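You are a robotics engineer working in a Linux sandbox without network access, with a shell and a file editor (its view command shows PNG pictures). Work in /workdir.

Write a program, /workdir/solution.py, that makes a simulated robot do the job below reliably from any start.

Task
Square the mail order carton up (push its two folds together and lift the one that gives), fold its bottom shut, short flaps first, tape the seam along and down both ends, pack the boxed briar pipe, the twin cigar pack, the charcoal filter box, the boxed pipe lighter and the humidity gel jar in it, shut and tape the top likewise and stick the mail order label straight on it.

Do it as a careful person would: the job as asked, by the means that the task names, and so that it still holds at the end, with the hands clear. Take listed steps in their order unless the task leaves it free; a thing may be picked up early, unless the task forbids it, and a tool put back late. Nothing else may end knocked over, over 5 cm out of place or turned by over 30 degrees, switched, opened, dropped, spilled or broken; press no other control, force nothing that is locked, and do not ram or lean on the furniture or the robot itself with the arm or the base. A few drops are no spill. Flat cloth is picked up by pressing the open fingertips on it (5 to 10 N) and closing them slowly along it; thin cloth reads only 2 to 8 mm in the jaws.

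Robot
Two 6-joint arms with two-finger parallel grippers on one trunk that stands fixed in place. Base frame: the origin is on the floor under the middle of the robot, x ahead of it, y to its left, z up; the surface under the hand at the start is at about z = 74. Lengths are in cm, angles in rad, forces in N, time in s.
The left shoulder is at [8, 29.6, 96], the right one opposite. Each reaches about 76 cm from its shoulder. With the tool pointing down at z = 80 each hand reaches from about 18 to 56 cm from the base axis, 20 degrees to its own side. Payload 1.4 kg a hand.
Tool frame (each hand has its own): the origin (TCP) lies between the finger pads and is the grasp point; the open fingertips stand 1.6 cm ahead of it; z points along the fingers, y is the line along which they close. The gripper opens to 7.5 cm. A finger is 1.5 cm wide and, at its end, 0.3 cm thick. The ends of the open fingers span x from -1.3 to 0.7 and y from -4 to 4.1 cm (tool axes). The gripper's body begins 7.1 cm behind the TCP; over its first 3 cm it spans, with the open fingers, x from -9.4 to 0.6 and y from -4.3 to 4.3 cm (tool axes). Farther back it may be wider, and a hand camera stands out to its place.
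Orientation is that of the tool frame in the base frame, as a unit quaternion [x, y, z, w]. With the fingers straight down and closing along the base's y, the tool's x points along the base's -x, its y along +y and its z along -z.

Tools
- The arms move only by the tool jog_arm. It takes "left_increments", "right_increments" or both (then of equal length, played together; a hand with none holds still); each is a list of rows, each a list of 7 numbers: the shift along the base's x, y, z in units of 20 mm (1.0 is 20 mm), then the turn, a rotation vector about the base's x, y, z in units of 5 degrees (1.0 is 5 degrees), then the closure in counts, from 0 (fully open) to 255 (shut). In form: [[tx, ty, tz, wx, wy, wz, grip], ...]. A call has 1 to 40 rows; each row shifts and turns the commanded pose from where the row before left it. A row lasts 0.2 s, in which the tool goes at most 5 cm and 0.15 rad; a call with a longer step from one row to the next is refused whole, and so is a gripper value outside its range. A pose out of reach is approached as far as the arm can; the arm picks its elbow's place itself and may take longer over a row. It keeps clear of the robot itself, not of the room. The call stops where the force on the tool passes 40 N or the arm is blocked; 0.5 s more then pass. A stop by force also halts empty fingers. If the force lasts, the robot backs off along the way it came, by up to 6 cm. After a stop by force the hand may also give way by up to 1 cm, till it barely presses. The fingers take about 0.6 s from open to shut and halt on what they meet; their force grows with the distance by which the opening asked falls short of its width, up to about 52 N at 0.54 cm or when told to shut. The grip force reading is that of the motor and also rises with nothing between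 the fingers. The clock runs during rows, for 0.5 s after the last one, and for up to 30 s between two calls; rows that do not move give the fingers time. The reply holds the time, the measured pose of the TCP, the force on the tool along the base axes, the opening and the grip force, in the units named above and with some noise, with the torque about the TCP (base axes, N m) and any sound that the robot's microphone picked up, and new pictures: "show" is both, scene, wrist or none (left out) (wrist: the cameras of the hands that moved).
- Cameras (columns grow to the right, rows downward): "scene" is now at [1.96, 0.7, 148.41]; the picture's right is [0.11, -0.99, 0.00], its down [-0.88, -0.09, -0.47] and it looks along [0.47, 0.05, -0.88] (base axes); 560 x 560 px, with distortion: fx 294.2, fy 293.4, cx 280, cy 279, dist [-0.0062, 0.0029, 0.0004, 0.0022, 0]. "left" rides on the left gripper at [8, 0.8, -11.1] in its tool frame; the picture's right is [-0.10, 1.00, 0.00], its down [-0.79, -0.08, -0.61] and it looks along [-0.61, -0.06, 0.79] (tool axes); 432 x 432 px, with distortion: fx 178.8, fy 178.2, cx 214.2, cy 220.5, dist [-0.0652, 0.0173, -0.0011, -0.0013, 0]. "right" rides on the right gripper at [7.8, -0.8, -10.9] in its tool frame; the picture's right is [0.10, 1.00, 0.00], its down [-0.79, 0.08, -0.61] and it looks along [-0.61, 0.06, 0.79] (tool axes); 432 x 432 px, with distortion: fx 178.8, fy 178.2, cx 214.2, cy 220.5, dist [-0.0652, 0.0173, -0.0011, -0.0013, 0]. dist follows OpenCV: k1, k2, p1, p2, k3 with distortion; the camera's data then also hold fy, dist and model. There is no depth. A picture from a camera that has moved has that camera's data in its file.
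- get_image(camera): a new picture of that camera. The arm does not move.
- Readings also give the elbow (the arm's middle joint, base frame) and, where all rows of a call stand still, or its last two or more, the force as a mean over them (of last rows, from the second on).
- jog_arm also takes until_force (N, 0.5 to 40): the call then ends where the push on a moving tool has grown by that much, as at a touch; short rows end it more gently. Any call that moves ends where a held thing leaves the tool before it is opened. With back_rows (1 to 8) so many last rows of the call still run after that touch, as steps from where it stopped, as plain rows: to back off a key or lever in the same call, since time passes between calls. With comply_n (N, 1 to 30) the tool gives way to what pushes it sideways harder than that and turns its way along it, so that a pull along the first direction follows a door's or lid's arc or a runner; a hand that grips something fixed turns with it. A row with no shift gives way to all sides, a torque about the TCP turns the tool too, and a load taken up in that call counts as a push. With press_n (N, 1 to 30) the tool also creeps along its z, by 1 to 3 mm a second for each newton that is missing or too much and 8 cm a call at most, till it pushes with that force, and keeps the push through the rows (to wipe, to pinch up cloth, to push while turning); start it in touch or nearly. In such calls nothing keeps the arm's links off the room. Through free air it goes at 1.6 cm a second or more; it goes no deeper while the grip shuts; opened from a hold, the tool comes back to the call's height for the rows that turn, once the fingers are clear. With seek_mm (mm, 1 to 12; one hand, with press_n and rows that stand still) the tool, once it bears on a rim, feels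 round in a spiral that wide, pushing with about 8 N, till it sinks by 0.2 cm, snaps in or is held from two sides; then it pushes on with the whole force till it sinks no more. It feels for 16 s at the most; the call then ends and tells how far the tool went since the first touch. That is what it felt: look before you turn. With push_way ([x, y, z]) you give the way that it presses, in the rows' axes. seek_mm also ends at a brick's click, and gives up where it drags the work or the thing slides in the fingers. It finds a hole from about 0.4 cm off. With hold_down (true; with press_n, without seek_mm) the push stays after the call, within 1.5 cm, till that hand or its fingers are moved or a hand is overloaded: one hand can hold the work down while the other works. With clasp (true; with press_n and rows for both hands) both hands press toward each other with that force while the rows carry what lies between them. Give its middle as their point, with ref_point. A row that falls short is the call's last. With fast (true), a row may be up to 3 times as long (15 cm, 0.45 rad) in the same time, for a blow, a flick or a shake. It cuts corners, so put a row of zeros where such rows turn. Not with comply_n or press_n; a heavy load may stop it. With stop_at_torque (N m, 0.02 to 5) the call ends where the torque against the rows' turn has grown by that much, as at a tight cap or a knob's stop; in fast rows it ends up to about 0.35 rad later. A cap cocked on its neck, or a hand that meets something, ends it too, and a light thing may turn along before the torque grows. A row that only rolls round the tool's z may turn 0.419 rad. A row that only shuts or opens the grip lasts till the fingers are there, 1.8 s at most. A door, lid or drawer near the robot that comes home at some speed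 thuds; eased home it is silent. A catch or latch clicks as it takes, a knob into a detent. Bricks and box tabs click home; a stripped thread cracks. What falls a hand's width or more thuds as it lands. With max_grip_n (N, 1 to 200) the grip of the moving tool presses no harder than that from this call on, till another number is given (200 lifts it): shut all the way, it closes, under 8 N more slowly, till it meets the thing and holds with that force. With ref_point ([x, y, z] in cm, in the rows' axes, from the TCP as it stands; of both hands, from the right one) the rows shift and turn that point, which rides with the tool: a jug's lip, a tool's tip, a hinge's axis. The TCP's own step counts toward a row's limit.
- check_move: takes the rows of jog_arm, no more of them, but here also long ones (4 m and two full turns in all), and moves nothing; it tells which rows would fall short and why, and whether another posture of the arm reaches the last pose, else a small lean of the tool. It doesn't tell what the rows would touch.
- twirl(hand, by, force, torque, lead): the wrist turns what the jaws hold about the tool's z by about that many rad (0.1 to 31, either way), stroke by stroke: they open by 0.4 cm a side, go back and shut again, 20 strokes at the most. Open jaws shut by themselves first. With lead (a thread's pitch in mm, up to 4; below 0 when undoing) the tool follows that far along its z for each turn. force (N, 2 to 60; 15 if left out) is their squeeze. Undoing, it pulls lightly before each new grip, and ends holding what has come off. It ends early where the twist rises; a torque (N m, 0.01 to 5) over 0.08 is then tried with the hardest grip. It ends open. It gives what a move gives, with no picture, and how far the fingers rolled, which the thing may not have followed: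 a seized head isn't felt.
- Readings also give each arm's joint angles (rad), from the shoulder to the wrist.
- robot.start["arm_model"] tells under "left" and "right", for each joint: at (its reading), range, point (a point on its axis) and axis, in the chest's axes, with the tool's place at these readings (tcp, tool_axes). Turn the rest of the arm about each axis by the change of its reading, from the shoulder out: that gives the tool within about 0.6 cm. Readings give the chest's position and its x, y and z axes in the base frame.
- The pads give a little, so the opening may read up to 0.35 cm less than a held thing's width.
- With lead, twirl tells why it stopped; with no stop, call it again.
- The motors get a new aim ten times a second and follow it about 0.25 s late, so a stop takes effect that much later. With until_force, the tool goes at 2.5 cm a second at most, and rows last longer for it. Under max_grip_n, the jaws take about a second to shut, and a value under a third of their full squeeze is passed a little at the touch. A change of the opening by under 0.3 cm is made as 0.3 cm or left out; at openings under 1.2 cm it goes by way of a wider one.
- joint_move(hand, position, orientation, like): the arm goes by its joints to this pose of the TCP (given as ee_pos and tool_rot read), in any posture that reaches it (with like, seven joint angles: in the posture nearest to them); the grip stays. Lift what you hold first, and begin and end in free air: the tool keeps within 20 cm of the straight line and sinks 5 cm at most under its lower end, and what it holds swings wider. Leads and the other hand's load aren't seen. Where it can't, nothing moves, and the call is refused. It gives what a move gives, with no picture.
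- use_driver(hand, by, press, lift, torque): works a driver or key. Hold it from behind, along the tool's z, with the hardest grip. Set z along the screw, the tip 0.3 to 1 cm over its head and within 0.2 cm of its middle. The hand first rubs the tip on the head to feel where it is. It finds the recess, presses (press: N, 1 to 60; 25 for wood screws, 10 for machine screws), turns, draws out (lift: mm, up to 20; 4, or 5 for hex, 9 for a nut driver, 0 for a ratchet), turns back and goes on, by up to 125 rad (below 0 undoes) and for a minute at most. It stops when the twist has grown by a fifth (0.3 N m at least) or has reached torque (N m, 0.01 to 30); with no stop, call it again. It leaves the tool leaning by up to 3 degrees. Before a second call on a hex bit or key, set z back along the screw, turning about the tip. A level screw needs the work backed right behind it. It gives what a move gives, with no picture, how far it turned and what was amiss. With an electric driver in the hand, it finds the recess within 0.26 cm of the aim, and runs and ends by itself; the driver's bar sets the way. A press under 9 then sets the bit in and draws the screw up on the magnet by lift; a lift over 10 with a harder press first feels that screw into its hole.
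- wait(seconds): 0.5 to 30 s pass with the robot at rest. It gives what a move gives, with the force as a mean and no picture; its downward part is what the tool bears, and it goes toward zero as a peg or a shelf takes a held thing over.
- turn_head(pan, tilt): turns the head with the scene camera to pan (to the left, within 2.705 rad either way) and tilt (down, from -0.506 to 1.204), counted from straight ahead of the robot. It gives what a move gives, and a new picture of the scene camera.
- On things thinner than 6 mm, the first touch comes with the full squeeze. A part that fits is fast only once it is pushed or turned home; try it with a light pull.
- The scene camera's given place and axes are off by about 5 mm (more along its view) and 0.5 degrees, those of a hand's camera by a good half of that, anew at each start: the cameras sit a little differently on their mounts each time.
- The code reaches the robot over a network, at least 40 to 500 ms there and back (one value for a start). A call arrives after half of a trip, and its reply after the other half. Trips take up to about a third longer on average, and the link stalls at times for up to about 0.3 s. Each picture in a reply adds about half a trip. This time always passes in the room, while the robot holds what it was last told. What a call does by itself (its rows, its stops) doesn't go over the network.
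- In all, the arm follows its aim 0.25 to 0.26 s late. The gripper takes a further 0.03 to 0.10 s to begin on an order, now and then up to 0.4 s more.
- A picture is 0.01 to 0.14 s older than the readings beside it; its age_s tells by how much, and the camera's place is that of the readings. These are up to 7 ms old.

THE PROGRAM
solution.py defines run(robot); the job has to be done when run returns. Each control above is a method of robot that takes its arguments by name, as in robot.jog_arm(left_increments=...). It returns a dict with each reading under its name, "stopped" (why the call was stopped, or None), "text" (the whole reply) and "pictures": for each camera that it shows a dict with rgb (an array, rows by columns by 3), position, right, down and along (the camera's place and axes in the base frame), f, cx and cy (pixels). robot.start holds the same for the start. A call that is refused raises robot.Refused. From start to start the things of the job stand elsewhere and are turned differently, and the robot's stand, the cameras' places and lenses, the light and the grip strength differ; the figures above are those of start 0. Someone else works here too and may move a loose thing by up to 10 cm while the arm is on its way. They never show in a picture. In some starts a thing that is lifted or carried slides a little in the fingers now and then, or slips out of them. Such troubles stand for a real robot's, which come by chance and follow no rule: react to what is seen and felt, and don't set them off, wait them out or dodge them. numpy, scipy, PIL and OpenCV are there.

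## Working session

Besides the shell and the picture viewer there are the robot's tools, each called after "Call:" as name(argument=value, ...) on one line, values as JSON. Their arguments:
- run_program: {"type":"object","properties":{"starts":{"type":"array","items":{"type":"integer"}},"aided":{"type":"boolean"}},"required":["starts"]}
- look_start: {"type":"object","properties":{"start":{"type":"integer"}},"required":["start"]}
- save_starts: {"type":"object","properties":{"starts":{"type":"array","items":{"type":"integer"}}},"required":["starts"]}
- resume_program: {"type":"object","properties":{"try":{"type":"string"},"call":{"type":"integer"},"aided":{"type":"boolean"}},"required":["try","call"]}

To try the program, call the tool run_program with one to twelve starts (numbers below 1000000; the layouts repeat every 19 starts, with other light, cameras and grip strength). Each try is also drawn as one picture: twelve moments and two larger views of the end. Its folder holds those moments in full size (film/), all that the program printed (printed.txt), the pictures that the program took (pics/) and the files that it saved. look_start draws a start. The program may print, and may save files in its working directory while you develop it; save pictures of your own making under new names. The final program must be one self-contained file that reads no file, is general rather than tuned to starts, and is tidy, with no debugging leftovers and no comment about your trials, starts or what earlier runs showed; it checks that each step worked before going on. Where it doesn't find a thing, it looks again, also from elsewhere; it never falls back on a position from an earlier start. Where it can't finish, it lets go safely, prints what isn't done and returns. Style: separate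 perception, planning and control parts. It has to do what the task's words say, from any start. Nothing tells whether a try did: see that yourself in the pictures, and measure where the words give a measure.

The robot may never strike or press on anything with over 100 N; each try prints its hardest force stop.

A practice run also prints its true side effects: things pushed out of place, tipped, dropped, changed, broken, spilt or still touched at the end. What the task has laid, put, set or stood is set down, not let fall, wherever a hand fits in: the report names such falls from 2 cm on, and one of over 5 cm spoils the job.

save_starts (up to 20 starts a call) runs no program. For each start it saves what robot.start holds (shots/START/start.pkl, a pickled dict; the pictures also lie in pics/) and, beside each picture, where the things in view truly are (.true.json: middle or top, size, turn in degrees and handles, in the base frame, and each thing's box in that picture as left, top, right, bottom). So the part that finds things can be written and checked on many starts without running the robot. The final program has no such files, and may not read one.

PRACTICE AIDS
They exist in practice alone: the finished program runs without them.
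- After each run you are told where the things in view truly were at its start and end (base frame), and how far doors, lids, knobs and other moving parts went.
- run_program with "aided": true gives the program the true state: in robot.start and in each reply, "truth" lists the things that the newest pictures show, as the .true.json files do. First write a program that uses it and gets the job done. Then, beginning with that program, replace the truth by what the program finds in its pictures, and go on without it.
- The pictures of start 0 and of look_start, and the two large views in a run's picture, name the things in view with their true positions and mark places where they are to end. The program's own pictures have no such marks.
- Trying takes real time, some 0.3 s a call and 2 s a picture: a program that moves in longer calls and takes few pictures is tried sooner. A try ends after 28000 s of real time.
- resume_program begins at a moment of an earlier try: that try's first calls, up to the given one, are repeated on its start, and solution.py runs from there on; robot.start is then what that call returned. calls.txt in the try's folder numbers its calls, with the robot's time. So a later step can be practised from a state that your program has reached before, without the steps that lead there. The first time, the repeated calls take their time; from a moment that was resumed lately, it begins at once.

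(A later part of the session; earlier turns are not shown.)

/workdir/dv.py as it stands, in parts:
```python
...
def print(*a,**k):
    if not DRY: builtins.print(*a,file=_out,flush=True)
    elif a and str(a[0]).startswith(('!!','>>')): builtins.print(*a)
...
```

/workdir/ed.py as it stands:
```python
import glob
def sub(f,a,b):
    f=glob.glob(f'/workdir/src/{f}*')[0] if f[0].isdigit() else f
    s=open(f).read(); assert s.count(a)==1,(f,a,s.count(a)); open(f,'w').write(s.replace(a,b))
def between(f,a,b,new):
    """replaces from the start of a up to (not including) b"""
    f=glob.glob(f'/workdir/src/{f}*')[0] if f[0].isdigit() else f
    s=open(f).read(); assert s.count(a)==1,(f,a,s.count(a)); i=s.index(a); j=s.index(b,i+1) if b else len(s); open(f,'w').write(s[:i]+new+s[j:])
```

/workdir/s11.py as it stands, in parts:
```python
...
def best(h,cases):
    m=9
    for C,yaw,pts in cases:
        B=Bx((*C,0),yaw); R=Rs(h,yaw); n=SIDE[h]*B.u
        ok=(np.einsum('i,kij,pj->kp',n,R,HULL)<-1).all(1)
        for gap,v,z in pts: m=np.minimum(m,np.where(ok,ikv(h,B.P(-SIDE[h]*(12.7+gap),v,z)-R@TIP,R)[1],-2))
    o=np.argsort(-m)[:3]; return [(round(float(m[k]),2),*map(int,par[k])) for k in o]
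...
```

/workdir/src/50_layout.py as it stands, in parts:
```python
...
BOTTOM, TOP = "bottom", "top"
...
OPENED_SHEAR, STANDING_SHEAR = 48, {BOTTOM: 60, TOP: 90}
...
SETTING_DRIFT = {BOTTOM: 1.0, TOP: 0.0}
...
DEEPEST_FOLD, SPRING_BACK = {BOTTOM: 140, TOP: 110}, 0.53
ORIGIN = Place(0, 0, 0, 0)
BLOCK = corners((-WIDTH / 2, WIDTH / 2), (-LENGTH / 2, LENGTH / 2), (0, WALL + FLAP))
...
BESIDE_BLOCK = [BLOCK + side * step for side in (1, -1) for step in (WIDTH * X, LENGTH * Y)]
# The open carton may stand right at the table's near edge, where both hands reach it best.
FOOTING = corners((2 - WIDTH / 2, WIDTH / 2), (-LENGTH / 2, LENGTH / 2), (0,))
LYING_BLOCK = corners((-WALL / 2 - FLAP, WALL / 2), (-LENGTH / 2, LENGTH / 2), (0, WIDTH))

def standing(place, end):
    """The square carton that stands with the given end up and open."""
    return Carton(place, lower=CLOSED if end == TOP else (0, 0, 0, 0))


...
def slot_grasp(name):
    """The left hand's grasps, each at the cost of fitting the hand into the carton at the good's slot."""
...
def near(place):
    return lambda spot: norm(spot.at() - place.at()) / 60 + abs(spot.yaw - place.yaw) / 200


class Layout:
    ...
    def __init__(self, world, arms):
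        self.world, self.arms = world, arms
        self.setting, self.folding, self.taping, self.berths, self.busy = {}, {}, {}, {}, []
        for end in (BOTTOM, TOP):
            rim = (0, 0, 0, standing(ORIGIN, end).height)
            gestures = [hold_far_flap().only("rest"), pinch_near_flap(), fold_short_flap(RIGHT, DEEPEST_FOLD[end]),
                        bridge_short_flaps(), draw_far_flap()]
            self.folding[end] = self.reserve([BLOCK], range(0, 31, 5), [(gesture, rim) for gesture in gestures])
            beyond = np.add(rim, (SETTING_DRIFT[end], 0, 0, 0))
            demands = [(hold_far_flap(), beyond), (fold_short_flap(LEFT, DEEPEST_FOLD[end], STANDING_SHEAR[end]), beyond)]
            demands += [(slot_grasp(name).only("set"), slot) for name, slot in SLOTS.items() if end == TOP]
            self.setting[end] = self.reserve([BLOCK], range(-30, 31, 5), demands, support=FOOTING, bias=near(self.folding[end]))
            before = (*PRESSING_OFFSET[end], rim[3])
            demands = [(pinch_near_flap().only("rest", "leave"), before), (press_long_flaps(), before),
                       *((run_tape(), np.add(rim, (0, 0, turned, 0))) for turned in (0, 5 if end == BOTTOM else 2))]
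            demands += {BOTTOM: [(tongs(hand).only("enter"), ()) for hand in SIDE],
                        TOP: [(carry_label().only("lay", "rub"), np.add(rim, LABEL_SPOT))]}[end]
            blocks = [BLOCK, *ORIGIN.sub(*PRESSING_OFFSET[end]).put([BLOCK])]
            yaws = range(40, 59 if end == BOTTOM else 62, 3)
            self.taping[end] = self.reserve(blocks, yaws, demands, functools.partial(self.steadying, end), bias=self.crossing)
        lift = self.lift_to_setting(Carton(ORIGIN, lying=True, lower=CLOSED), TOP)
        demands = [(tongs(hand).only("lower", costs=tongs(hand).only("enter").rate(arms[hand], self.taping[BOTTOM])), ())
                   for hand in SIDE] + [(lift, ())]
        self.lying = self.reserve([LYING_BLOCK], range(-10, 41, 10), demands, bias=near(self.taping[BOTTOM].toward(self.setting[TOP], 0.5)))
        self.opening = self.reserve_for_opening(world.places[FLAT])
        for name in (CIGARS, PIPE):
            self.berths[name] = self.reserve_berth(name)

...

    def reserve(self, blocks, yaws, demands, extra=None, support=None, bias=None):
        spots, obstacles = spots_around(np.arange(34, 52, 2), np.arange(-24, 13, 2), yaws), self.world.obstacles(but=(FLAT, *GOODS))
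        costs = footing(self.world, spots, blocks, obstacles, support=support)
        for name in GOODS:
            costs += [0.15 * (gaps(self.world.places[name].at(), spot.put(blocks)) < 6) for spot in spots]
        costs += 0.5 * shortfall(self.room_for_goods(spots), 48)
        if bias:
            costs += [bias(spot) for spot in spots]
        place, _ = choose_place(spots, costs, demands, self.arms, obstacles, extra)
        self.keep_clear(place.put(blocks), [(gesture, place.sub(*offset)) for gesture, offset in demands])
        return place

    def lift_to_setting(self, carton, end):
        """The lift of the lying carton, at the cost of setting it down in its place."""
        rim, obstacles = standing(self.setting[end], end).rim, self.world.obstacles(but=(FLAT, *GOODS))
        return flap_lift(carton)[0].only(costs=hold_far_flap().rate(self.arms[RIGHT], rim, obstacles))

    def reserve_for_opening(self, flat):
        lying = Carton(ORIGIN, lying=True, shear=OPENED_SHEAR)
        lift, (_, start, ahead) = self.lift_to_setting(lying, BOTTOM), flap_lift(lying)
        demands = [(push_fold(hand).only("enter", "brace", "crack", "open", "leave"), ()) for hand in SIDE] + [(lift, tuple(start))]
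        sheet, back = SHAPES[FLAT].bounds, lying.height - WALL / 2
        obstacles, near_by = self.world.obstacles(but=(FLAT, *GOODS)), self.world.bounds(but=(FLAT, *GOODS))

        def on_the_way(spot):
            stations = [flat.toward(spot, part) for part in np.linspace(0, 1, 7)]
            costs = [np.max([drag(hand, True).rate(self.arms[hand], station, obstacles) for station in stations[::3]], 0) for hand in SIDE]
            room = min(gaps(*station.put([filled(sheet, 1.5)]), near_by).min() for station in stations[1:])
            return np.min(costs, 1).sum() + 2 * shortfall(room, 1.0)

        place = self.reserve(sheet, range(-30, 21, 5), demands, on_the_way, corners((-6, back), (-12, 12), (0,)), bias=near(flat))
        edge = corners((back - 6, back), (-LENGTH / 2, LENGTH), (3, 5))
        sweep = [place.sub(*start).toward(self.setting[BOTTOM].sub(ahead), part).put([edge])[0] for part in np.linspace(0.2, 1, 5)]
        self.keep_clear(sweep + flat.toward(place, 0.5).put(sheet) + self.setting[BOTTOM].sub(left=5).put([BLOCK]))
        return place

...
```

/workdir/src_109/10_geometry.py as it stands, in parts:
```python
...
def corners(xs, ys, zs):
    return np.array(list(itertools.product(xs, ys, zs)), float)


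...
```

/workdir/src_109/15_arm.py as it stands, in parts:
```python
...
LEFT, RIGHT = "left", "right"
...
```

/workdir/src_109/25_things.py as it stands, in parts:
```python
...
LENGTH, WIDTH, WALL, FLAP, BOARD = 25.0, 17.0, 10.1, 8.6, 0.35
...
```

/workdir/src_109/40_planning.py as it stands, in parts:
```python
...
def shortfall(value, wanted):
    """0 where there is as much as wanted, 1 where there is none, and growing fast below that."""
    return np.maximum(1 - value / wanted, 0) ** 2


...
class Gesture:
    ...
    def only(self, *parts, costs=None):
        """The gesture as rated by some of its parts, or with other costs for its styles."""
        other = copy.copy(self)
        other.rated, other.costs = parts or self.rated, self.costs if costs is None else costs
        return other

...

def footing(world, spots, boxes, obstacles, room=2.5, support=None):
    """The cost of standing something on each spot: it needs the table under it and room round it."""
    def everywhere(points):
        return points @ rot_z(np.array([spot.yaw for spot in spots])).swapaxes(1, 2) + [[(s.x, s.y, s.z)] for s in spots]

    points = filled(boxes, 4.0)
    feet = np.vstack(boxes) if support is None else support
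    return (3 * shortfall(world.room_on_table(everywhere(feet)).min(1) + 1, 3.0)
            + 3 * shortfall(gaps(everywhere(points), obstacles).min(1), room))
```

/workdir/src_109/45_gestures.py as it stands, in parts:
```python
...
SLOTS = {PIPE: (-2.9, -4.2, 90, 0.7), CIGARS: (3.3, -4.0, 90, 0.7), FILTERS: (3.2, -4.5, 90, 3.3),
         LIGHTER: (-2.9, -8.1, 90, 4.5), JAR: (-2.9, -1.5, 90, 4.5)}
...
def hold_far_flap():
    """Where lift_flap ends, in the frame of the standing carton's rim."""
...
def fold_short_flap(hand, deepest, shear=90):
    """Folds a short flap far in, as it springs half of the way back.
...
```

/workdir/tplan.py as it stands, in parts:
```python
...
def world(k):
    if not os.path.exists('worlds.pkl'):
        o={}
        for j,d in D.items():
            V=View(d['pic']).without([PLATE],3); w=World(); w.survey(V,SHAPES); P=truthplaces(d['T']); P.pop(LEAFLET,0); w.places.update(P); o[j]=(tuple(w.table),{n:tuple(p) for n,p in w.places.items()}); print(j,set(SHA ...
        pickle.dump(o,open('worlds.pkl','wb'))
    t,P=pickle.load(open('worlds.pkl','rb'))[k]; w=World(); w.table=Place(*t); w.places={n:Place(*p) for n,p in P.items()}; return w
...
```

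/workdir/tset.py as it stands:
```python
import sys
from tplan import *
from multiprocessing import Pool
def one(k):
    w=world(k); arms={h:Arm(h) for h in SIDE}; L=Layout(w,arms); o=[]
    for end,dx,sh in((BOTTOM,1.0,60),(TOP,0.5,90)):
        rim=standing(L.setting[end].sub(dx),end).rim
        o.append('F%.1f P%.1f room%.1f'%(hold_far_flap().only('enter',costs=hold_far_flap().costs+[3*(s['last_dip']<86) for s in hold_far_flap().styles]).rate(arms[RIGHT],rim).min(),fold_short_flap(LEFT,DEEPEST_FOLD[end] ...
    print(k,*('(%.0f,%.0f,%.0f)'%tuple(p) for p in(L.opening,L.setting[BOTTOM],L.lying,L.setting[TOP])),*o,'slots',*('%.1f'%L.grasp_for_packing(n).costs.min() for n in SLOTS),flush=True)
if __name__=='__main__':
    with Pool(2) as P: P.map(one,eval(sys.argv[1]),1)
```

```bash
cd /workdir && cat > e.py <<'EOF'
from ed import *
sub('50','''# The open carton may stand right at the table's near edge, where both hands reach it best.
FOOTING = corners((2 - WIDTH / 2, WIDTH / 2), (-LENGTH / 2, LENGTH / 2), (0,))
''','')
between('50','            beyond = np.add(rim','            before = (*PRESSING','''            self.setting[end] = self.reserve_for_setting(end)
''')
sub('50','''    def reserve(self, blocks, yaws, demands, extra=None, support=None, bias=None):''','''    def reserve(self, blocks, yaws, demands, extra=None, bias=None, **stance):''')
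sub('50','''blocks, obstacles, support=support)''','''blocks, obstacles, **stance)''')
sub('50','''        place = self.reserve(sheet, range(-30, 21, 5), demands, on_the_way, corners((-6, back), (-12, 12), (0,)), bias=near(flat))
''','''        place = self.reserve(sheet, range(-30, 21, 5), demands, on_the_way, near(flat), support=corners((-6, back), (-12, 12), (0,)))
''')
sub('50','''    def lift_to_setting(self, carton, end):''','''    def reserve_for_setting(self, end):
        """Where the hands' reach asks for it, the carton may stand right at the table's edge."""
        rim = (SETTING_DRIFT[end], 0, 0, standing(ORIGIN, end).height)
        demands = [(hold_far_flap().only("enter"), rim), (fold_short_flap(LEFT, DEEPEST_FOLD[end], STANDING_SHEAR[end]), rim)]
        demands += [(slot_grasp(name).only("set"), slot) for name, slot in SLOTS.items() if end == TOP]
        return self.reserve([BLOCK], np.arange(-15, 21, 2.5), demands, bias=near(self.folding[end]), caution=0.7)

    def lift_to_setting(self, carton, end):''')
sub('40','''room=2.5, support=None):
    """The cost of standing something on each spot: it needs the table under it and room round it."""''','''room=2.5, support=None, caution=3.0):
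    """The cost of standing something on each spot: it needs the table under it, as much as `caution` says, and room round it."""''')
sub('40','''    return (3 * shortfall(world.room_on_table''','''    return (caution * shortfall(world.room_on_table''')
EOF
python3 e.py; export OMP_NUM_THREADS=1; sed -i "s/'(%.0f,%.0f,%.0f)'/'(%.0f,%.0f,%g)'/" tset.py; time python3 tset.py 'range(19)' | sort -n
```

```text
0 (42,4,0) (34,-14,-2.5) (40,-4,30) (36,0,15) F0.0 P0.0 room4.2 F0.0 P0.0 room7.1 slots 0.2 0.3 0.2 0.2 0.1
1 (50,-4,-5) (34,-16,-2.5) (40,-4,30) (34,-2,5) F0.0 P0.0 room7.2 F0.0 P0.0 room3.8 slots 0.2 0.4 0.3 0.2 0.1
2 (46,8,-10) (42,-6,5) (50,-8,10) (42,10,7.5) F0.3 P0.5 room0.4 F0.2 P0.0 room1.2 slots 0.2 1.2 0.2 0.2 0.1
3 (46,8,-5) (36,-8,5) (44,-4,30) (34,-2,10) F0.0 P0.0 room2.0 F0.0 P0.0 room2.1 slots 0.2 0.3 0.2 0.2 0.1
4 (46,2,-5) (34,-14,-2.5) (40,-4,30) (36,0,7.5) F0.0 P0.0 room6.2 F0.0 P0.0 room3.3 slots 0.2 0.4 0.3 0.2 0.1
5 (50,-6,0) (40,-8,5) (50,-6,30) (40,-6,5) F0.2 P0.1 room1.1 F0.0 P0.0 room1.3 slots 0.2 0.7 0.4 0.2 0.5
6 (44,4,20) (38,-12,0) (48,-4,30) (40,0,2.5) F0.1 P0.1 room1.1 F0.0 P0.0 room1.3 slots 0.2 0.8 0.3 0.2 0.2
7 (42,6,20) (36,-10,2.5) (46,-4,30) (36,-4,5) F0.0 P0.0 room1.8 F0.0 P0.0 room2.6 slots 0.2 0.4 0.3 0.2 0.1
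8 (46,8,-10) (38,-10,2.5) (48,-4,30) (40,0,5) F0.1 P0.0 room1.3 F0.0 P0.0 room2.0 slots 0.2 0.7 0.3 0.2 0.2
9 (40,12,5) (34,-10,2.5) (40,-4,30) (36,0,7.5) F0.0 P0.0 room5.6 F0.0 P0.0 room5.3 slots 0.2 0.4 0.3 0.2 0.1
10 (46,6,-10) (42,-10,2.5) (50,-10,10) (46,4,2.5) F0.5 P0.5 room-0.6 F0.2 P0.1 room0.3 slots 0.2 2.0 0.4 0.2 0.5
11 (46,10,-5) (34,-12,0) (40,-4,30) (36,0,7.5) F0.0 P0.0 room7.2 F0.0 P0.0 room7.4 slots 0.2 0.4 0.3 0.2 0.1
12 (46,0,-10) (34,-14,-2.5) (42,-6,30) (34,-2,15) F0.0 P0.0 room10.1 F0.0 P0.0 room5.2 slots 0.2 0.3 0.2 0.2 0.1
13 (46,8,-5) (34,-14,-2.5) (40,-4,30) (34,0,5) F0.0 P0.0 room5.5 F0.0 P0.0 room5.0 slots 0.2 0.4 0.2 0.2 0.1
14 (48,4,-5) (40,-10,2.5) (50,-2,30) (40,2,-2.5) F0.2 P0.2 room1.2 F0.0 P0.0 room1.6 slots 0.2 1.2 0.3 0.2 0.2
15 (46,-6,0) (42,-8,2.5) (50,-10,10) (44,-2,7.5) F0.1 P0.8 room-0.2 F0.2 P0.0 room0.1 slots 0.2 1.1 0.4 0.2 0.6
16 (50,-2,-5) (34,-14,-2.5) (44,-8,30) (38,-2,5) F0.0 P0.0 room1.5 F0.0 P0.0 room1.5 slots 0.2 0.5 0.3 0.2 0.1
17 (48,-4,-30) (34,-16,-2.5) (38,-6,30) (34,-6,0) F0.0 P0.0 room10.2 F0.0 P0.0 room4.6 slots 0.2 0.4 0.3 0.2 0.1
18 (44,6,5) (34,-12,2.5) (44,-8,30) (36,0,7.5) F0.0 P0.0 room1.8 F0.0 P0.0 room3.2 slots 0.2 0.4 0.3 0.2 0.1
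real	5m12.626s
user	9m35.535s
sys	0m21.046s
```

```bash
cd /workdir && ls && diff -r src src_108 | head -200 && wc -l src/*.py
```

```text
__pycache__
body.pkl
calq.pkl
cam.py
dev.py
devrun.py
dry.py
dry.txt
dry_a.txt
dry_b.txt
dry_new.txt
dry_old.txt
dv.py
e.py
ed.py
end.sh
fitgun.py
fitk.py
from.sh
hand.py
hk.py
idf.py
idf2.py
idf3.py
kin.py
kv.py
lay.py
lg.sh
lib.py
m.py
mk.sh
mont.py
mp.py
o.sh
ov.py
pics
pr.sh
probe.pkl
rd.py
rp.py
runs
s10.py
s11.py
s12.py
s13.py
s14.py
s2.py
s3.py
s4.py
s5.py
s6.py
s7.py
s8.py
s9.py
scenes.pkl
search1.py
see2.pkl
shots
solution.py
solution_087.py
solution_108.py
src
src_069
src_072
src_077
src_086
src_087
src_091
src_094
src_101
src_101b
src_102
src_103
src_108
src_109
start0
t.py
t1.py
t2.py
t3.py
t4.py
t5.py
t6.py
t7.py
t8.py
t9.py
tc.py
tc2.py
tc3.pkl
tc3.py
tcal.py
tch.py
tconf.py
tcost.py
tdraw.py
tdry.py
tf.py
tfeed.py
tfind.py
tfirst.py
tfp.py
tg.py
tg2.py
tg3.py
tgap.py
tins.py
tl.py
tlab.py
tlay.py
tloose.py
tmv.py
tp.py
tp.sh
tpf.py
tplan.py
tq.py
tr.py
tready.py
trf.py
troll.py
tsee.py
tsee2.py
tset.py
tshare.py
tshot.py
tsk.py
tsq.py
tstage.py
tsurv.py
tv.py
tw.py
twhy.py
v
worlds.pkl
wr.pkl
wr.py
diff -r src/35_world.py src_108/35_world.py
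175,176c175,176
< def shows_inside(view, name, carton, area=14):
<     """Whether a patch of a good's colour, of at least the given area, is seen through the carton's opening."""
---
> def shows_inside(view, name, carton):
>     """Whether a patch of a good's colour is seen through the carton's opening."""
179c179
<     return pixels * (norm(view.position - carton.place.at()) / view.focal[0]) ** 2 > area
---
>     return pixels * (norm(view.position - carton.place.at()) / view.focal[0]) ** 2 > 14
diff -r src/40_planning.py src_108/40_planning.py
185,186c185,186
< def footing(world, spots, boxes, obstacles, room=2.5, support=None, caution=3.0):
<     """The cost of standing something on each spot: it needs the table under it, as much as `caution` says, and room round it."""
---
> def footing(world, spots, boxes, obstacles, room=2.5, support=None):
>     """The cost of standing something on each spot: it needs the table under it and room round it."""
192c192
<     return (caution * shortfall(world.room_on_table(everywhere(feet)).min(1) + 1, 3.0)
---
>     return (3 * shortfall(world.room_on_table(everywhere(feet)).min(1) + 1, 3.0)
diff -r src/45_gestures.py src_108/45_gestures.py
277,278c277
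<     twists = (0, 18, -18) if hand == LEFT else (0,)
<     gesture = Gesture(hand, build, lean=(0, 15, 30, -15, 45, 60), flip=(0, 180), twist=twists, tilt=(27, 20))
---
>     gesture = Gesture(hand, build, lean=(0, 15, 30, -15, 45, 60), flip=(0, 180), twist=(0, 18, -18) if hand == LEFT else (0,), tilt=(27, 20))
289,290c288
<         opening = min(width + 2 + abs(roll) / 15, WIDE)
<         aim = Aim(np.array([0, 0, low]), rot_z(yaw) @ rot_x(roll) @ rot_y(tilt) @ DOWN, opening).about(0.6 * Z)
---
>         aim = Aim(np.array([0, 0, low]), rot_z(yaw) @ rot_x(roll) @ rot_y(tilt) @ DOWN, min(width + 2 + abs(roll) / 15, WIDE)).about(0.6 * Z)
diff -r src/50_layout.py src_108/50_layout.py
7,9c7
< OPENED_SHEAR, STANDING_SHEAR = 48, {BOTTOM: 60, TOP: 90}
< # The tall carton hangs askew from its flap, and so comes to stand a little farther off.
< SETTING_DRIFT = {BOTTOM: 1.0, TOP: 0.0}
---
> OPENED_SHEAR = 48
78c76,78
<             self.setting[end] = self.reserve_for_setting(end)
---
>             demands = [(hold_far_flap(), rim), (fold_short_flap(LEFT, DEEPEST_FOLD[end]), rim)]
>             demands += [(slot_grasp(name).only("set"), slot) for name, slot in SLOTS.items() if end == TOP]
>             self.setting[end] = self.reserve([BLOCK], range(-30, 31, 5), demands, bias=near(self.folding[end]))
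85,86c85
<             yaws = range(40, 59 if end == BOTTOM else 62, 3)
<             self.taping[end] = self.reserve(blocks, yaws, demands, functools.partial(self.steadying, end), bias=self.crossing)
---
>             self.taping[end] = self.reserve(blocks, range(40, 59 if end == BOTTOM else 62, 3), demands, functools.partial(self.steadying, end), bias=self.crossing)
109c108
<     def reserve(self, blocks, yaws, demands, extra=None, bias=None, **stance):
---
>     def reserve(self, blocks, yaws, demands, extra=None, support=None, bias=None):
111c110
<         costs = footing(self.world, spots, blocks, obstacles, **stance)
---
>         costs = footing(self.world, spots, blocks, obstacles, support=support)
121,127d119
<     def reserve_for_setting(self, end):
<         """Where the hands' reach asks for it, the carton may stand right at the table's edge."""
<         rim = (SETTING_DRIFT[end], 0, 0, standing(ORIGIN, end).height)
<         demands = [(hold_far_flap().only("enter"), rim), (fold_short_flap(LEFT, DEEPEST_FOLD[end], STANDING_SHEAR[end]), rim)]
<         demands += [(slot_grasp(name).only("set"), slot) for name, slot in SLOTS.items() if end == TOP]
<         return self.reserve([BLOCK], np.arange(-15, 21, 2.5), demands, bias=near(self.folding[end]), caution=0.7)
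< 
143,144c135
<             room = min(gaps(*station.put([filled(sheet, 1.5)]), near_by).min() for station in stations[1:])
<             return np.min(costs, 1).sum() + 2 * shortfall(room, 1.0)
---
>             return np.min(costs, 1).sum() + 2 * shortfall(min(gaps(*station.put([filled(sheet, 1.5)]), near_by).min() for station in stations[1:]), 1.0)
146c137
<         place = self.reserve(sheet, range(-30, 21, 5), demands, on_the_way, near(flat), support=corners((-6, back), (-12, 12), (0,)))
---
>         place = self.reserve(sheet, range(-30, 21, 5), demands, on_the_way, corners((-6, back), (-12, 12), (0,)), bias=near(flat))
239c230
<     def better_place(self, yaws, gestures, offset, movers, effort=0.4):
---
>     def better_place(self, yaws, gestures, offset, movers):
249c240
<         return spot if cost + effort < staying else None
---
>         return spot if cost + 0.4 < staying else None
258,261c249
<         """The first short flap gets past the held flap only if that stands upright.
< 
<         Walls that are not yet square shear more as the carton is moved, so that is a last resort.
<         """
---
>         """The first short flap gets past the held flap only if that stands upright. Each hold shears the walls a little more."""
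263,265c251,253
<         shear, effort = (90, 0.4) if shear > 80 else (shear, 5)
<         gestures = self.hold_for_gliding(self.folding[end], upright=True), fold_short_flap(LEFT, DEEPEST_FOLD[end], shear)
<         return self.better_place(range(-20, 31, 5), gestures, (0, 0, 0, 0), [hold_far_flap().only("rest")], effort)
---
>         gestures = (self.hold_for_gliding(self.folding[end], upright=True),
>                     fold_short_flap(LEFT, DEEPEST_FOLD[end], 90 if shear > 80 else shear - 8))
>         return self.better_place(range(-20, 31, 5), gestures, (0, 0, 0, 0), [hold_far_flap().only("rest")])
diff -r src/70_skills.py src_108/70_skills.py
40,42d39
<         """Views of the scene camera and, if it can be held over the place, of the left hand's camera."""
<         if self.rate(look_down(), place).min() > HOPELESS:
<             return self.look()
65c62
<                 missing = self.world.survey(self.look_from_above(behind)[-1], missing)
---
>                 missing = self.world.survey(self.look_from_above(behind)[1], missing)
diff -r src/80_job.py src_108/80_job.py
53,54c53
<         """A good that has tumbled shows only a little of its colour."""
<         return any(shows_inside(view, name, self.world.carton, 2) for view in self.look() + self.look_from_above(self.rim()))
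---
>         return any(shows_inside(view, name, self.world.carton) for view in self.look_from_above(self.rim()))
   156 src/10_geometry.py
   168 src/15_arm.py
   244 src/20_vision.py
   200 src/25_things.py
    76 src/30_calibration.py
   192 src/35_world.py
   195 src/40_planning.py
   354 src/45_gestures.py
   278 src/50_layout.py
   241 src/60_control.py
   258 src/70_skills.py
   481 src/80_job.py
  2843 total
```

```bash
cd /workdir && export OMP_NUM_THREADS=1 && cat src/*.py > solution.py && cp solution.py solution_110.py && rm -rf src_110 && cp -r src src_110 && python3 -c "import solution; print('ok')" && awk 'length>140{print FILENAME": "FNR": "length}' src/*.py; python3 -m pyflakes solution.py 2>&1 | head; nproc; cat tdry.py | head -40
```

```text
ok
python3.13: No module named pyflakes
1
"""offline dry run: perfect robot, no perception"""
import os,lib,sys,time,traceback
from tplan import *
from multiprocessing import Pool
lib.expect=lambda c,t:None
lib.HOPELESS=1e9; lib.fit_label=lib.shows_tape=lib.shows_label=lib.shows_inside=lambda *a:None
class FB(Body):
    def __init__(s):
        r={}
        for h in SIDE:
            q=HOME[h]; p,R,_,_=Arm(h).chain(q); r.update({h+'_joint angles':np.insert(q,2,0),h+'_grip_width':7.5,h+'_ee_pos':p,h+'_tool_rot':Rotation.from_matrix(R).as_quat()})
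        super().__init__(type('R',(),{'start':r})); s.n=0; s.o=[]
    def play(s,steps,**k):
        s.n+=len(steps); miss=0; gap=99; og=99; obs=s.job.world.obstacles(but=(FLAT,GUN,*GOODS))
        for st in steps:
            for h,(q,a) in st.items():
                H=s.hands[h]; H.wanted=H.readings=q; H.aim=a; H.width=a.opening; miss=max(miss,norm(H.miss))
            a,b=s.left.balls(),s.right.balls(); g=ball_gaps(a[0],b)-a[1]; who=g.argmin() if g.min()<gap else who; gap=min(gap,g.min()); og=min(og,*((gaps(c,obs)-r).min() for c,r in(a,b)))
        w=where()
        if miss>.3: s.o.append(f'{w}:miss{miss:.1f}')
        if gap<.3: s.o.append(f'{w}:arms{gap:.1f}#{who}')
        if og<.3 and 'peel' not in w: s.o.append(f'{w}:obs{og:.1f}')
def where():
    f=[f for f in traceback.extract_stack() if '80_job' in f.filename][-1]; return f'{f.name[:9]}{f.lineno}'
class DJ(Job):
    def __init__(s,k): s.body=FB(); s.body.job=s; s.world=world(k); s.world.confirm=lambda *a:True; s.layout=s.gun_rest=s.label_style=None; s.chosen,s.doubts={},collections.Counter(); s.used=set(); s.carried,s.pinched,s.guesses={},{},[]
    def look(s,*a): return [None]*(1+len(a))
    def slide(s,p): s.body.o.append("slide(%.0f,%.0f,%.0f)"%tuple(p)); Job.slide(s,p)
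    def stick_label(s): s.body.o.append(str(list(carry_label().styles[s.label_style].values()))); Job.stick_label(s)
    def fold_left_flap(s,e): e==TOP and s.lies_inside(JAR); Job.fold_left_flap(s,e)
    def find(s,*a): pass
    def sight(s,*a): pass
    def see_roll(s): return 0
    def finger_span(s): return 0
    def get_ready(s): pass
    def see_carton(s,*a,**k): return True
    def draw_nearer(s,n):
        g,fr=s.layout.plan_rake(n); Job.draw_nearer(s,n); s.world.places[n]=Place(*fr.at(-5)[:2],s.world.places[n].yaw); s.body.o.append('rake')
    def mount_edge(s,w): s.body.move(right=w['first edge']+w['landing'])
    def is_tape_cut(s): return True
```

```bash
cd /workdir && export OMP_NUM_THREADS=1 && time (PACK=1 timeout 500 python3 tdry.py 'range(19)' 1.0 > dry_110.txt 2>&1); cut -c1-220 dry_110.txt | tail -60
```

```text
1 53s (50,-4,-5) (34,-16,-2) (36,-16,5) (42,-16,55) (40,-4,30) (34,-2,5) (40,-18,5) (44,-16,46) gL fL cL pL
0 57s (42,4,0) (34,-14,-2) (34,-14,10) (40,-18,55) (40,-4,30) (36,0,15) (44,-10,15) (44,-16,46) fL lL pL tR
3 52s (46,8,-5) (36,-8,5) (38,-12,10) (42,-10,58) (44,-4,30) (34,-2,10) (44,-16,10) (48,-8,61) fL cL pL tR
2 60s (46,8,-10) (42,-6,5) (44,-12,5) (50,-10,52) (50,-8,10) (42,10,8) (46,-14,10) (50,-10,61) gL cL fL pL tR hold_shut299l=1.6 pack406l=1.2
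5 49s (50,-6,0) (40,-8,5) (42,-14,5) (48,-10,55) (50,-6,30) (40,-6,5) (44,-10,15) (48,-8,61) gL fL cL pL tR
4 66s (46,2,-5) (34,-14,-2) (34,-14,5) (42,-12,58) (40,-4,30) (36,0,8) (42,-14,10) (44,-14,46) cL pL fL lL
6 56s (44,4,20) (38,-12,0) (40,-16,5) (44,-12,58) (48,-4,30) (40,0,2) (42,-14,10) (48,-8,61) lL fL rake rake pL draw_near86r=4.4 rake cR stage74r=1.5 cL lL tR
7 57s (42,6,20) (36,-10,2) (38,-12,10) (44,-8,58) (46,-4,30) (36,-4,5) (42,-12,15) (48,-8,61) gL fL cL pL tR
8 48s (46,8,-10) (38,-10,2) (40,-16,5) (44,-12,58) (48,-4,30) (40,0,5) (44,-16,10) (48,-10,61) gL rake pL fR fL tR
9 71s (40,12,5) (34,-10,2) (34,-10,15) (42,-12,58) (40,-4,30) (36,0,8) (42,-12,15) (46,-12,49) cL fL tR
10 50s (46,6,-10) (42,-10,2) (42,-20,0) (48,-12,55) (50,-10,10) (46,4,2) (44,-20,5) (48,-10,58) fL gL cL lR lL pR pL cL tR pL pack406l=2.0
11 68s (46,10,-5) (34,-12,0) (34,-12,10) (42,-12,58) (40,-4,30) (36,0,8) (40,-14,10) (48,-8,61) pL fL tR
12 57s (46,0,-10) (34,-14,-2) (36,-16,5) (42,-10,58) (42,-6,30) (34,-2,15) (40,-14,10) (42,-20,40) fL cL pL lL
14 46s (48,4,-5) (40,-10,2) (40,-20,0) (46,-10,58) (50,-2,30) (40,2,-2) (42,-14,10) (48,-8,61) lL fL tR pack406l=1.2
13 53s (46,8,-5) (34,-14,-2) (34,-14,10) (42,-12,58) (40,-4,30) (34,0,5) (40,-18,5) (46,-10,55) lL pL
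15 46s (46,-6,0) (42,-8,2) (42,-20,0) (48,-12,55) (50,-10,10) (44,-2,8) (44,-20,5) (50,-8,61) fL cL lL pL tR pack406l=1.1
16 61s (50,-2,-5) (34,-14,-2) (38,-14,10) (42,-14,52) (44,-8,30) (38,-2,5) (44,-16,10) (46,-14,52) gL lL cL pL stage80l=4.0 fL
real	8m20.056s
user	0m0.365s
sys	0m0.088s
```

Call:
run_program(starts=[357,352,344,356,358,348,350,351,353,354,355,343])

```text
start 357: the program ran to its end; ended at 938 s after 401 calls; force stops 0; side effects: none; picture: runs/110_start357/film.png
truly, at the start (base frame, cm): mail order carton middle [44.0, -17.1, 74.2], turned -97.0 degrees; boxed briar pipe middle [65.8, 3.0, 75.9], turned 126.0 degrees; mail order carton inside top [39.6, -16.6, 82.8], turned -97.0 degrees; twin cigar pack middle [42.6, 4.9, 75.3], turned 126.0 degrees; charcoal filter box middle [47.6, 18.2, 75.7], turned -102.0 degrees; boxed pipe lighter middle [51.9, 27.2, 75.4], turned 63.0 degrees; humidity gel jar middle [62.7, 22.4, 75.9], turned 127.0 degrees; mail order label middle [68.0, -50.2, 81.5], turned -114.0 degrees; mail order carton front bottom flap middle [34.7, -16.0, 74.2], turned to 0.0 degrees (shut 90.0, open 0.0); mail order carton back bottom flap middle [32.6, -32.8, 75.2], turned to 0.0 degrees (shut 90.0, open 0.0); mail order carton left bottom flap middle [35.5, -12.1, 74.9], turned to 0.0 degrees (shut 90.0, open 0.0); mail order carton back wall middle [41.9, -34.0, 75.2], turned to 178.0 degrees (shut 90.0, open 0.0); mail order carton left wall middle [44.5, -13.2, 74.9], turned to 2.0 degrees (shut 90.0, open 0.0); mail order carton front top flap middle [53.3, -18.3, 74.2], turned to 0.0 degrees (shut 90.0, open 0.0); mail order carton left top flap middle [53.4, -14.3, 74.9], turned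 to 0.0 degrees (shut 90.0, open 0.0); mail order carton back top flap middle [51.2, -35.2, 75.2], turned to 0.0 degrees (shut 90.0, open 0.0)
truly, at the end (base frame, cm): mail order carton middle [50.7, 0.6, 79.2], turned -91.0 degrees; boxed briar pipe middle [38.4, -3.4, 76.6], turned 90.0 degrees; twin cigar pack middle [44.7, 2.5, 76.0], turned 87.0 degrees; charcoal filter box middle [44.5, -4.1, 79.1], turned -92.0 degrees; boxed pipe lighter middle [38.5, -6.8, 79.9], turned -92.0 degrees; humidity gel jar middle [42.2, 2.2, 80.4], turned -136.0 degrees; mail order label middle [68.0, -50.2, 81.5], turned -114.0 degrees; mail order carton left top flap middle [42.3, 13.3, 88.2], turned to -1.0 degrees (shut 90.0, open 0.0); mail order carton left wall middle [42.3, 13.3, 79.2], turned to 88.3 degrees (shut 90.0, open 0.0); mail order carton back top flap middle [33.3, 0.5, 88.6], turned to -1.4 degrees (shut 90.0, open 0.0)
truly, parts that move: mail order carton front bottom flap turns from 90 (shut) to 0 (open) degrees: 0 at the start, -4.8 to 90.3 on the way, 90.1 at the end; mail order carton back bottom flap turns from 90 (shut) to 0 (open) degrees: 0 at the start, -5.7 to 90.2 on the way, 90.1 at the end; mail order carton left bottom flap turns from 90 (shut) to 0 (open) degrees: 0 at the start, 0 to 136.8 on the way, 89.8 at the end; mail order carton back wall turns from 90 (shut) to 0 (open) degrees: 178 at the start, 69.7 to 178 on the way, 91.7 at the end; mail order carton left wall turns from 90 (shut) to 0 (open) degrees: 2 at the start, 2 to 110.3 on the way, 88.3 at the end; mail order carton front top flap turns from 90 (shut) to 0 (open) degrees: 0 at the start, -3.7 to 4.8 on the way, -1.4 at the end; mail order carton left top flap turns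 from 90 (shut) to 0 (open) degrees: 0 at the start, -1.3 to 0.9 on the way, -1 at the end; mail order carton back top flap turns from 90 (shut) to 0 (open) degrees: 0 at the start, -3.3 to 3.8 on the way, -1.4 at the end
Trouble: the gel jar is not seen in the carton.
Stopped: not found: gel jar. Not done: pack the gel jar; fold the top shut; tape the top; stick the label on; put the tape gun back.

start 352: the program ran to its end; ended at 980 s after 392 calls; force stops 0; side effects: wc lighter on the floor; wc gel on the floor; twin cigar pack was let fall 5 cm into its place; picture: runs/110_start352/film.png
truly, at the start (base frame, cm): mail order carton middle [40.7, -4.7, 74.2], turned -95.0 degrees; boxed briar pipe middle [62.9, -18.9, 75.9], turned -102.0 degrees; mail order carton inside top [36.2, -4.3, 82.8], turned -95.0 degrees; twin cigar pack middle [66.2, 7.6, 75.3], turned 164.0 degrees; charcoal filter box middle [57.0, 22.9, 75.7], turned 102.0 degrees; boxed pipe lighter middle [67.3, -3.5, 75.4], turned -131.0 degrees; humidity gel jar middle [65.0, 21.0, 75.9], turned -21.0 degrees; mail order label middle [63.2, -53.0, 81.5], turned -111.0 degrees; mail order carton back bottom flap middle [29.8, -20.8, 75.2], turned to 0.0 degrees (shut 90.0, open 0.0); mail order carton back wall middle [39.2, -21.6, 75.2], turned to 178.0 degrees (shut 90.0, open 0.0); mail order carton front bottom flap middle [31.3, -3.9, 74.2], turned to 0.0 degrees (shut 90.0, open 0.0); mail order carton left bottom flap middle [32.1, 0.1, 74.9], turned to 0.0 degrees (shut 90.0, open 0.0); mail order carton back top flap middle [48.5, -22.5, 75.2], turned to 0.0 degrees (shut 90.0, open 0.0); mail order carton left wall middle [41.0, -0.7, 74.9],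 turned to 2.0 degrees (shut 90.0, open 0.0); mail order carton front top flap middle [50.0, -5.5, 74.2], turned to 0.0 degrees (shut 90.0, open 0.0); mail order carton left top flap middle [50.0, -1.5, 74.9], turned to 0.0 degrees (shut 90.0, open 0.0)
truly, at the end (base frame, cm): mail order carton middle [66.6, 39.2, 79.2], turned -16.0 degrees; twin cigar pack middle [63.2, 34.5, 76.0], turned -168.0 degrees; charcoal filter box middle [47.1, 36.2, 75.7], turned 90.0 degrees; mail order label middle [63.2, -53.0, 81.5], turned -111.0 degrees; mail order carton left top flap middle [52.3, 34.2, 88.2], turned to 1.8 degrees (shut 90.0, open 0.0); red tape gun middle [36.0, -52.4, 76.9], turned 19.0 degrees; mail order carton left wall middle [52.2, 34.2, 79.2], turned to 88.8 degrees (shut 90.0, open 0.0); mail order carton back top flap middle [62.2, 22.4, 88.6], turned to 0.4 degrees (shut 90.0, open 0.0); mail order carton front top flap middle [66.6, 39.3, 88.6], turned to -1.5 degrees (shut 90.0, open 0.0)
truly, parts that move: mail order carton back bottom flap turns from 90 (shut) to 0 (open) degrees: 0 at the start, -5.6 to 90.1 on the way, 90 at the end; mail order carton back wall turns from 90 (shut) to 0 (open) degrees: 178 at the start, 69.2 to 178 on the way, 91.2 at the end; mail order carton front bottom flap turns from 90 (shut) to 0 (open) degrees: 0 at the start, -4.5 to 90.3 on the way, 90.1 at the end; mail order carton left bottom flap turns from 90 (shut) to 0 (open) degrees: 0 at the start, 0 to 136.5 on the way, 89.8 at the end; mail order carton back top flap turns from 90 (shut) to 0 (open) degrees: 0 at the start, -3.1 to 4.1 on the way, 0.4 at the end; mail order carton left wall turns from 90 (shut) to 0 (open) degrees: 2 at the start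, 2 to 110.8 on the way, 88.8 at the end; mail order carton front top flap turns from 90 (shut) to 0 (open) degrees: 0 at the start, -8.1 to 5.9 on the way, -1.5 at the end; mail order carton left top flap turns from 90 (shut) to 0 (open) degrees: 0 at the start, -1.3 to 16.4 on the way, 1.8 at the end
Trouble: stopped in row 3 (right hand): the held thing left the tool; the commanded pose is now the measured one.
Trouble: stopped in row 16 (left hand): the arm was blocked (forearm on something outside); the commanded pose is now the measured one.
Stopped: the carton is not as it was left. Not done: pack the cigar pack; pack the filter box; pack the lighter box; pack the gel jar; fold the top shut; tape the top; stick the label on; put the tape gun back.

start 344: the program ran to its end; ended at 1234 s after 523 calls; force stops 0; side effects: none; picture: runs/110_start344/film.png
truly, at the start (base frame, cm): mail order carton middle [47.9, -8.3, 74.2], turned -83.0 degrees; boxed briar pipe middle [69.9, 3.8, 75.9], turned -16.0 degrees; mail order carton inside top [43.5, -8.9, 82.8], turned -83.0 degrees; twin cigar pack middle [54.0, 27.5, 75.3], turned -89.0 degrees; charcoal filter box middle [52.2, 12.1, 75.7], turned -156.0 degrees; boxed pipe lighter middle [38.0, 33.1, 75.4], turned -171.0 degrees; humidity gel jar middle [42.4, 9.7, 75.9], turned 122.0 degrees; mail order label middle [70.1, -32.8, 81.5], turned -85.0 degrees; mail order carton front bottom flap middle [38.6, -9.5, 74.2], turned to 0.0 degrees (shut 90.0, open 0.0); mail order carton left bottom flap middle [38.5, -5.5, 74.9], turned to 0.0 degrees (shut 90.0, open 0.0); mail order carton back bottom flap middle [40.8, -26.4, 75.2], turned to 0.0 degrees (shut 90.0, open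 0.0); mail order carton left wall middle [47.4, -4.3, 74.9], turned to 2.0 degrees (shut 90.0, open 0.0); mail order carton back wall middle [50.1, -25.1, 75.2], turned to 178.0 degrees (shut 90.0, open 0.0); mail order carton left top flap middle [56.3, -3.2, 74.9], turned to 0.0 degrees (shut 90.0, open 0.0); mail order carton front top flap middle [57.2, -7.1, 74.2], turned to 0.0 degrees (shut 90.0, open 0.0); mail order carton back top flap middle [59.4, -23.9, 75.2], turned to 0.0 degrees (shut 90.0, open 0.0)
truly, at the end (base frame, cm): mail order carton middle [53.8, -2.1, 79.2], turned -30.0 degrees; mail order label middle [50.6, -6.1, 84.6], turned -120.0 degrees
truly, parts that move: mail order carton front bottom flap turns from 90 (shut) to 0 (open) degrees: 0 at the start, -3.8 to 90.3 on the way, 90 at the end; mail order carton left bottom flap turns from 90 (shut) to 0 (open) degrees: 0 at the start, 0 to 134.3 on the way, 89.7 at the end; mail order carton back bottom flap turns from 90 (shut) to 0 (open) degrees: 0 at the start, -6.8 to 90.3 on the way, 90 at the end; mail order carton left wall turns from 90 (shut) to 0 (open) degrees: 2 at the start, 2 to 111.4 on the way, 88.7 at the end; mail order carton back wall turns from 90 (shut) to 0 (open) degrees: 178 at the start, 68.6 to 178 on the way, 91.3 at the end; mail order carton left top flap turns from 90 (shut) to 0 (open) degrees: 0 at the start, -1.4 to 114.7 on the way, 89.9 at the end; mail order carton front top flap turns from 90 (shut) to 0 (open) degrees: 0 at the start, -4.8 to 90.3 on the way, 90.2 at the end; mail order carton back top flap turns from 90 (shut) to 0 (open) degrees: 0 at the start, -5.3 to 90.3 on the way, 90.2 at the end
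Trouble: the flat carton is not in its place.
The carton is packed, taped and labelled.

start 356: the program ran to its end; ended at 1140 s after 490 calls; force stops 0; side effects: none; picture: runs/110_start356/film.png
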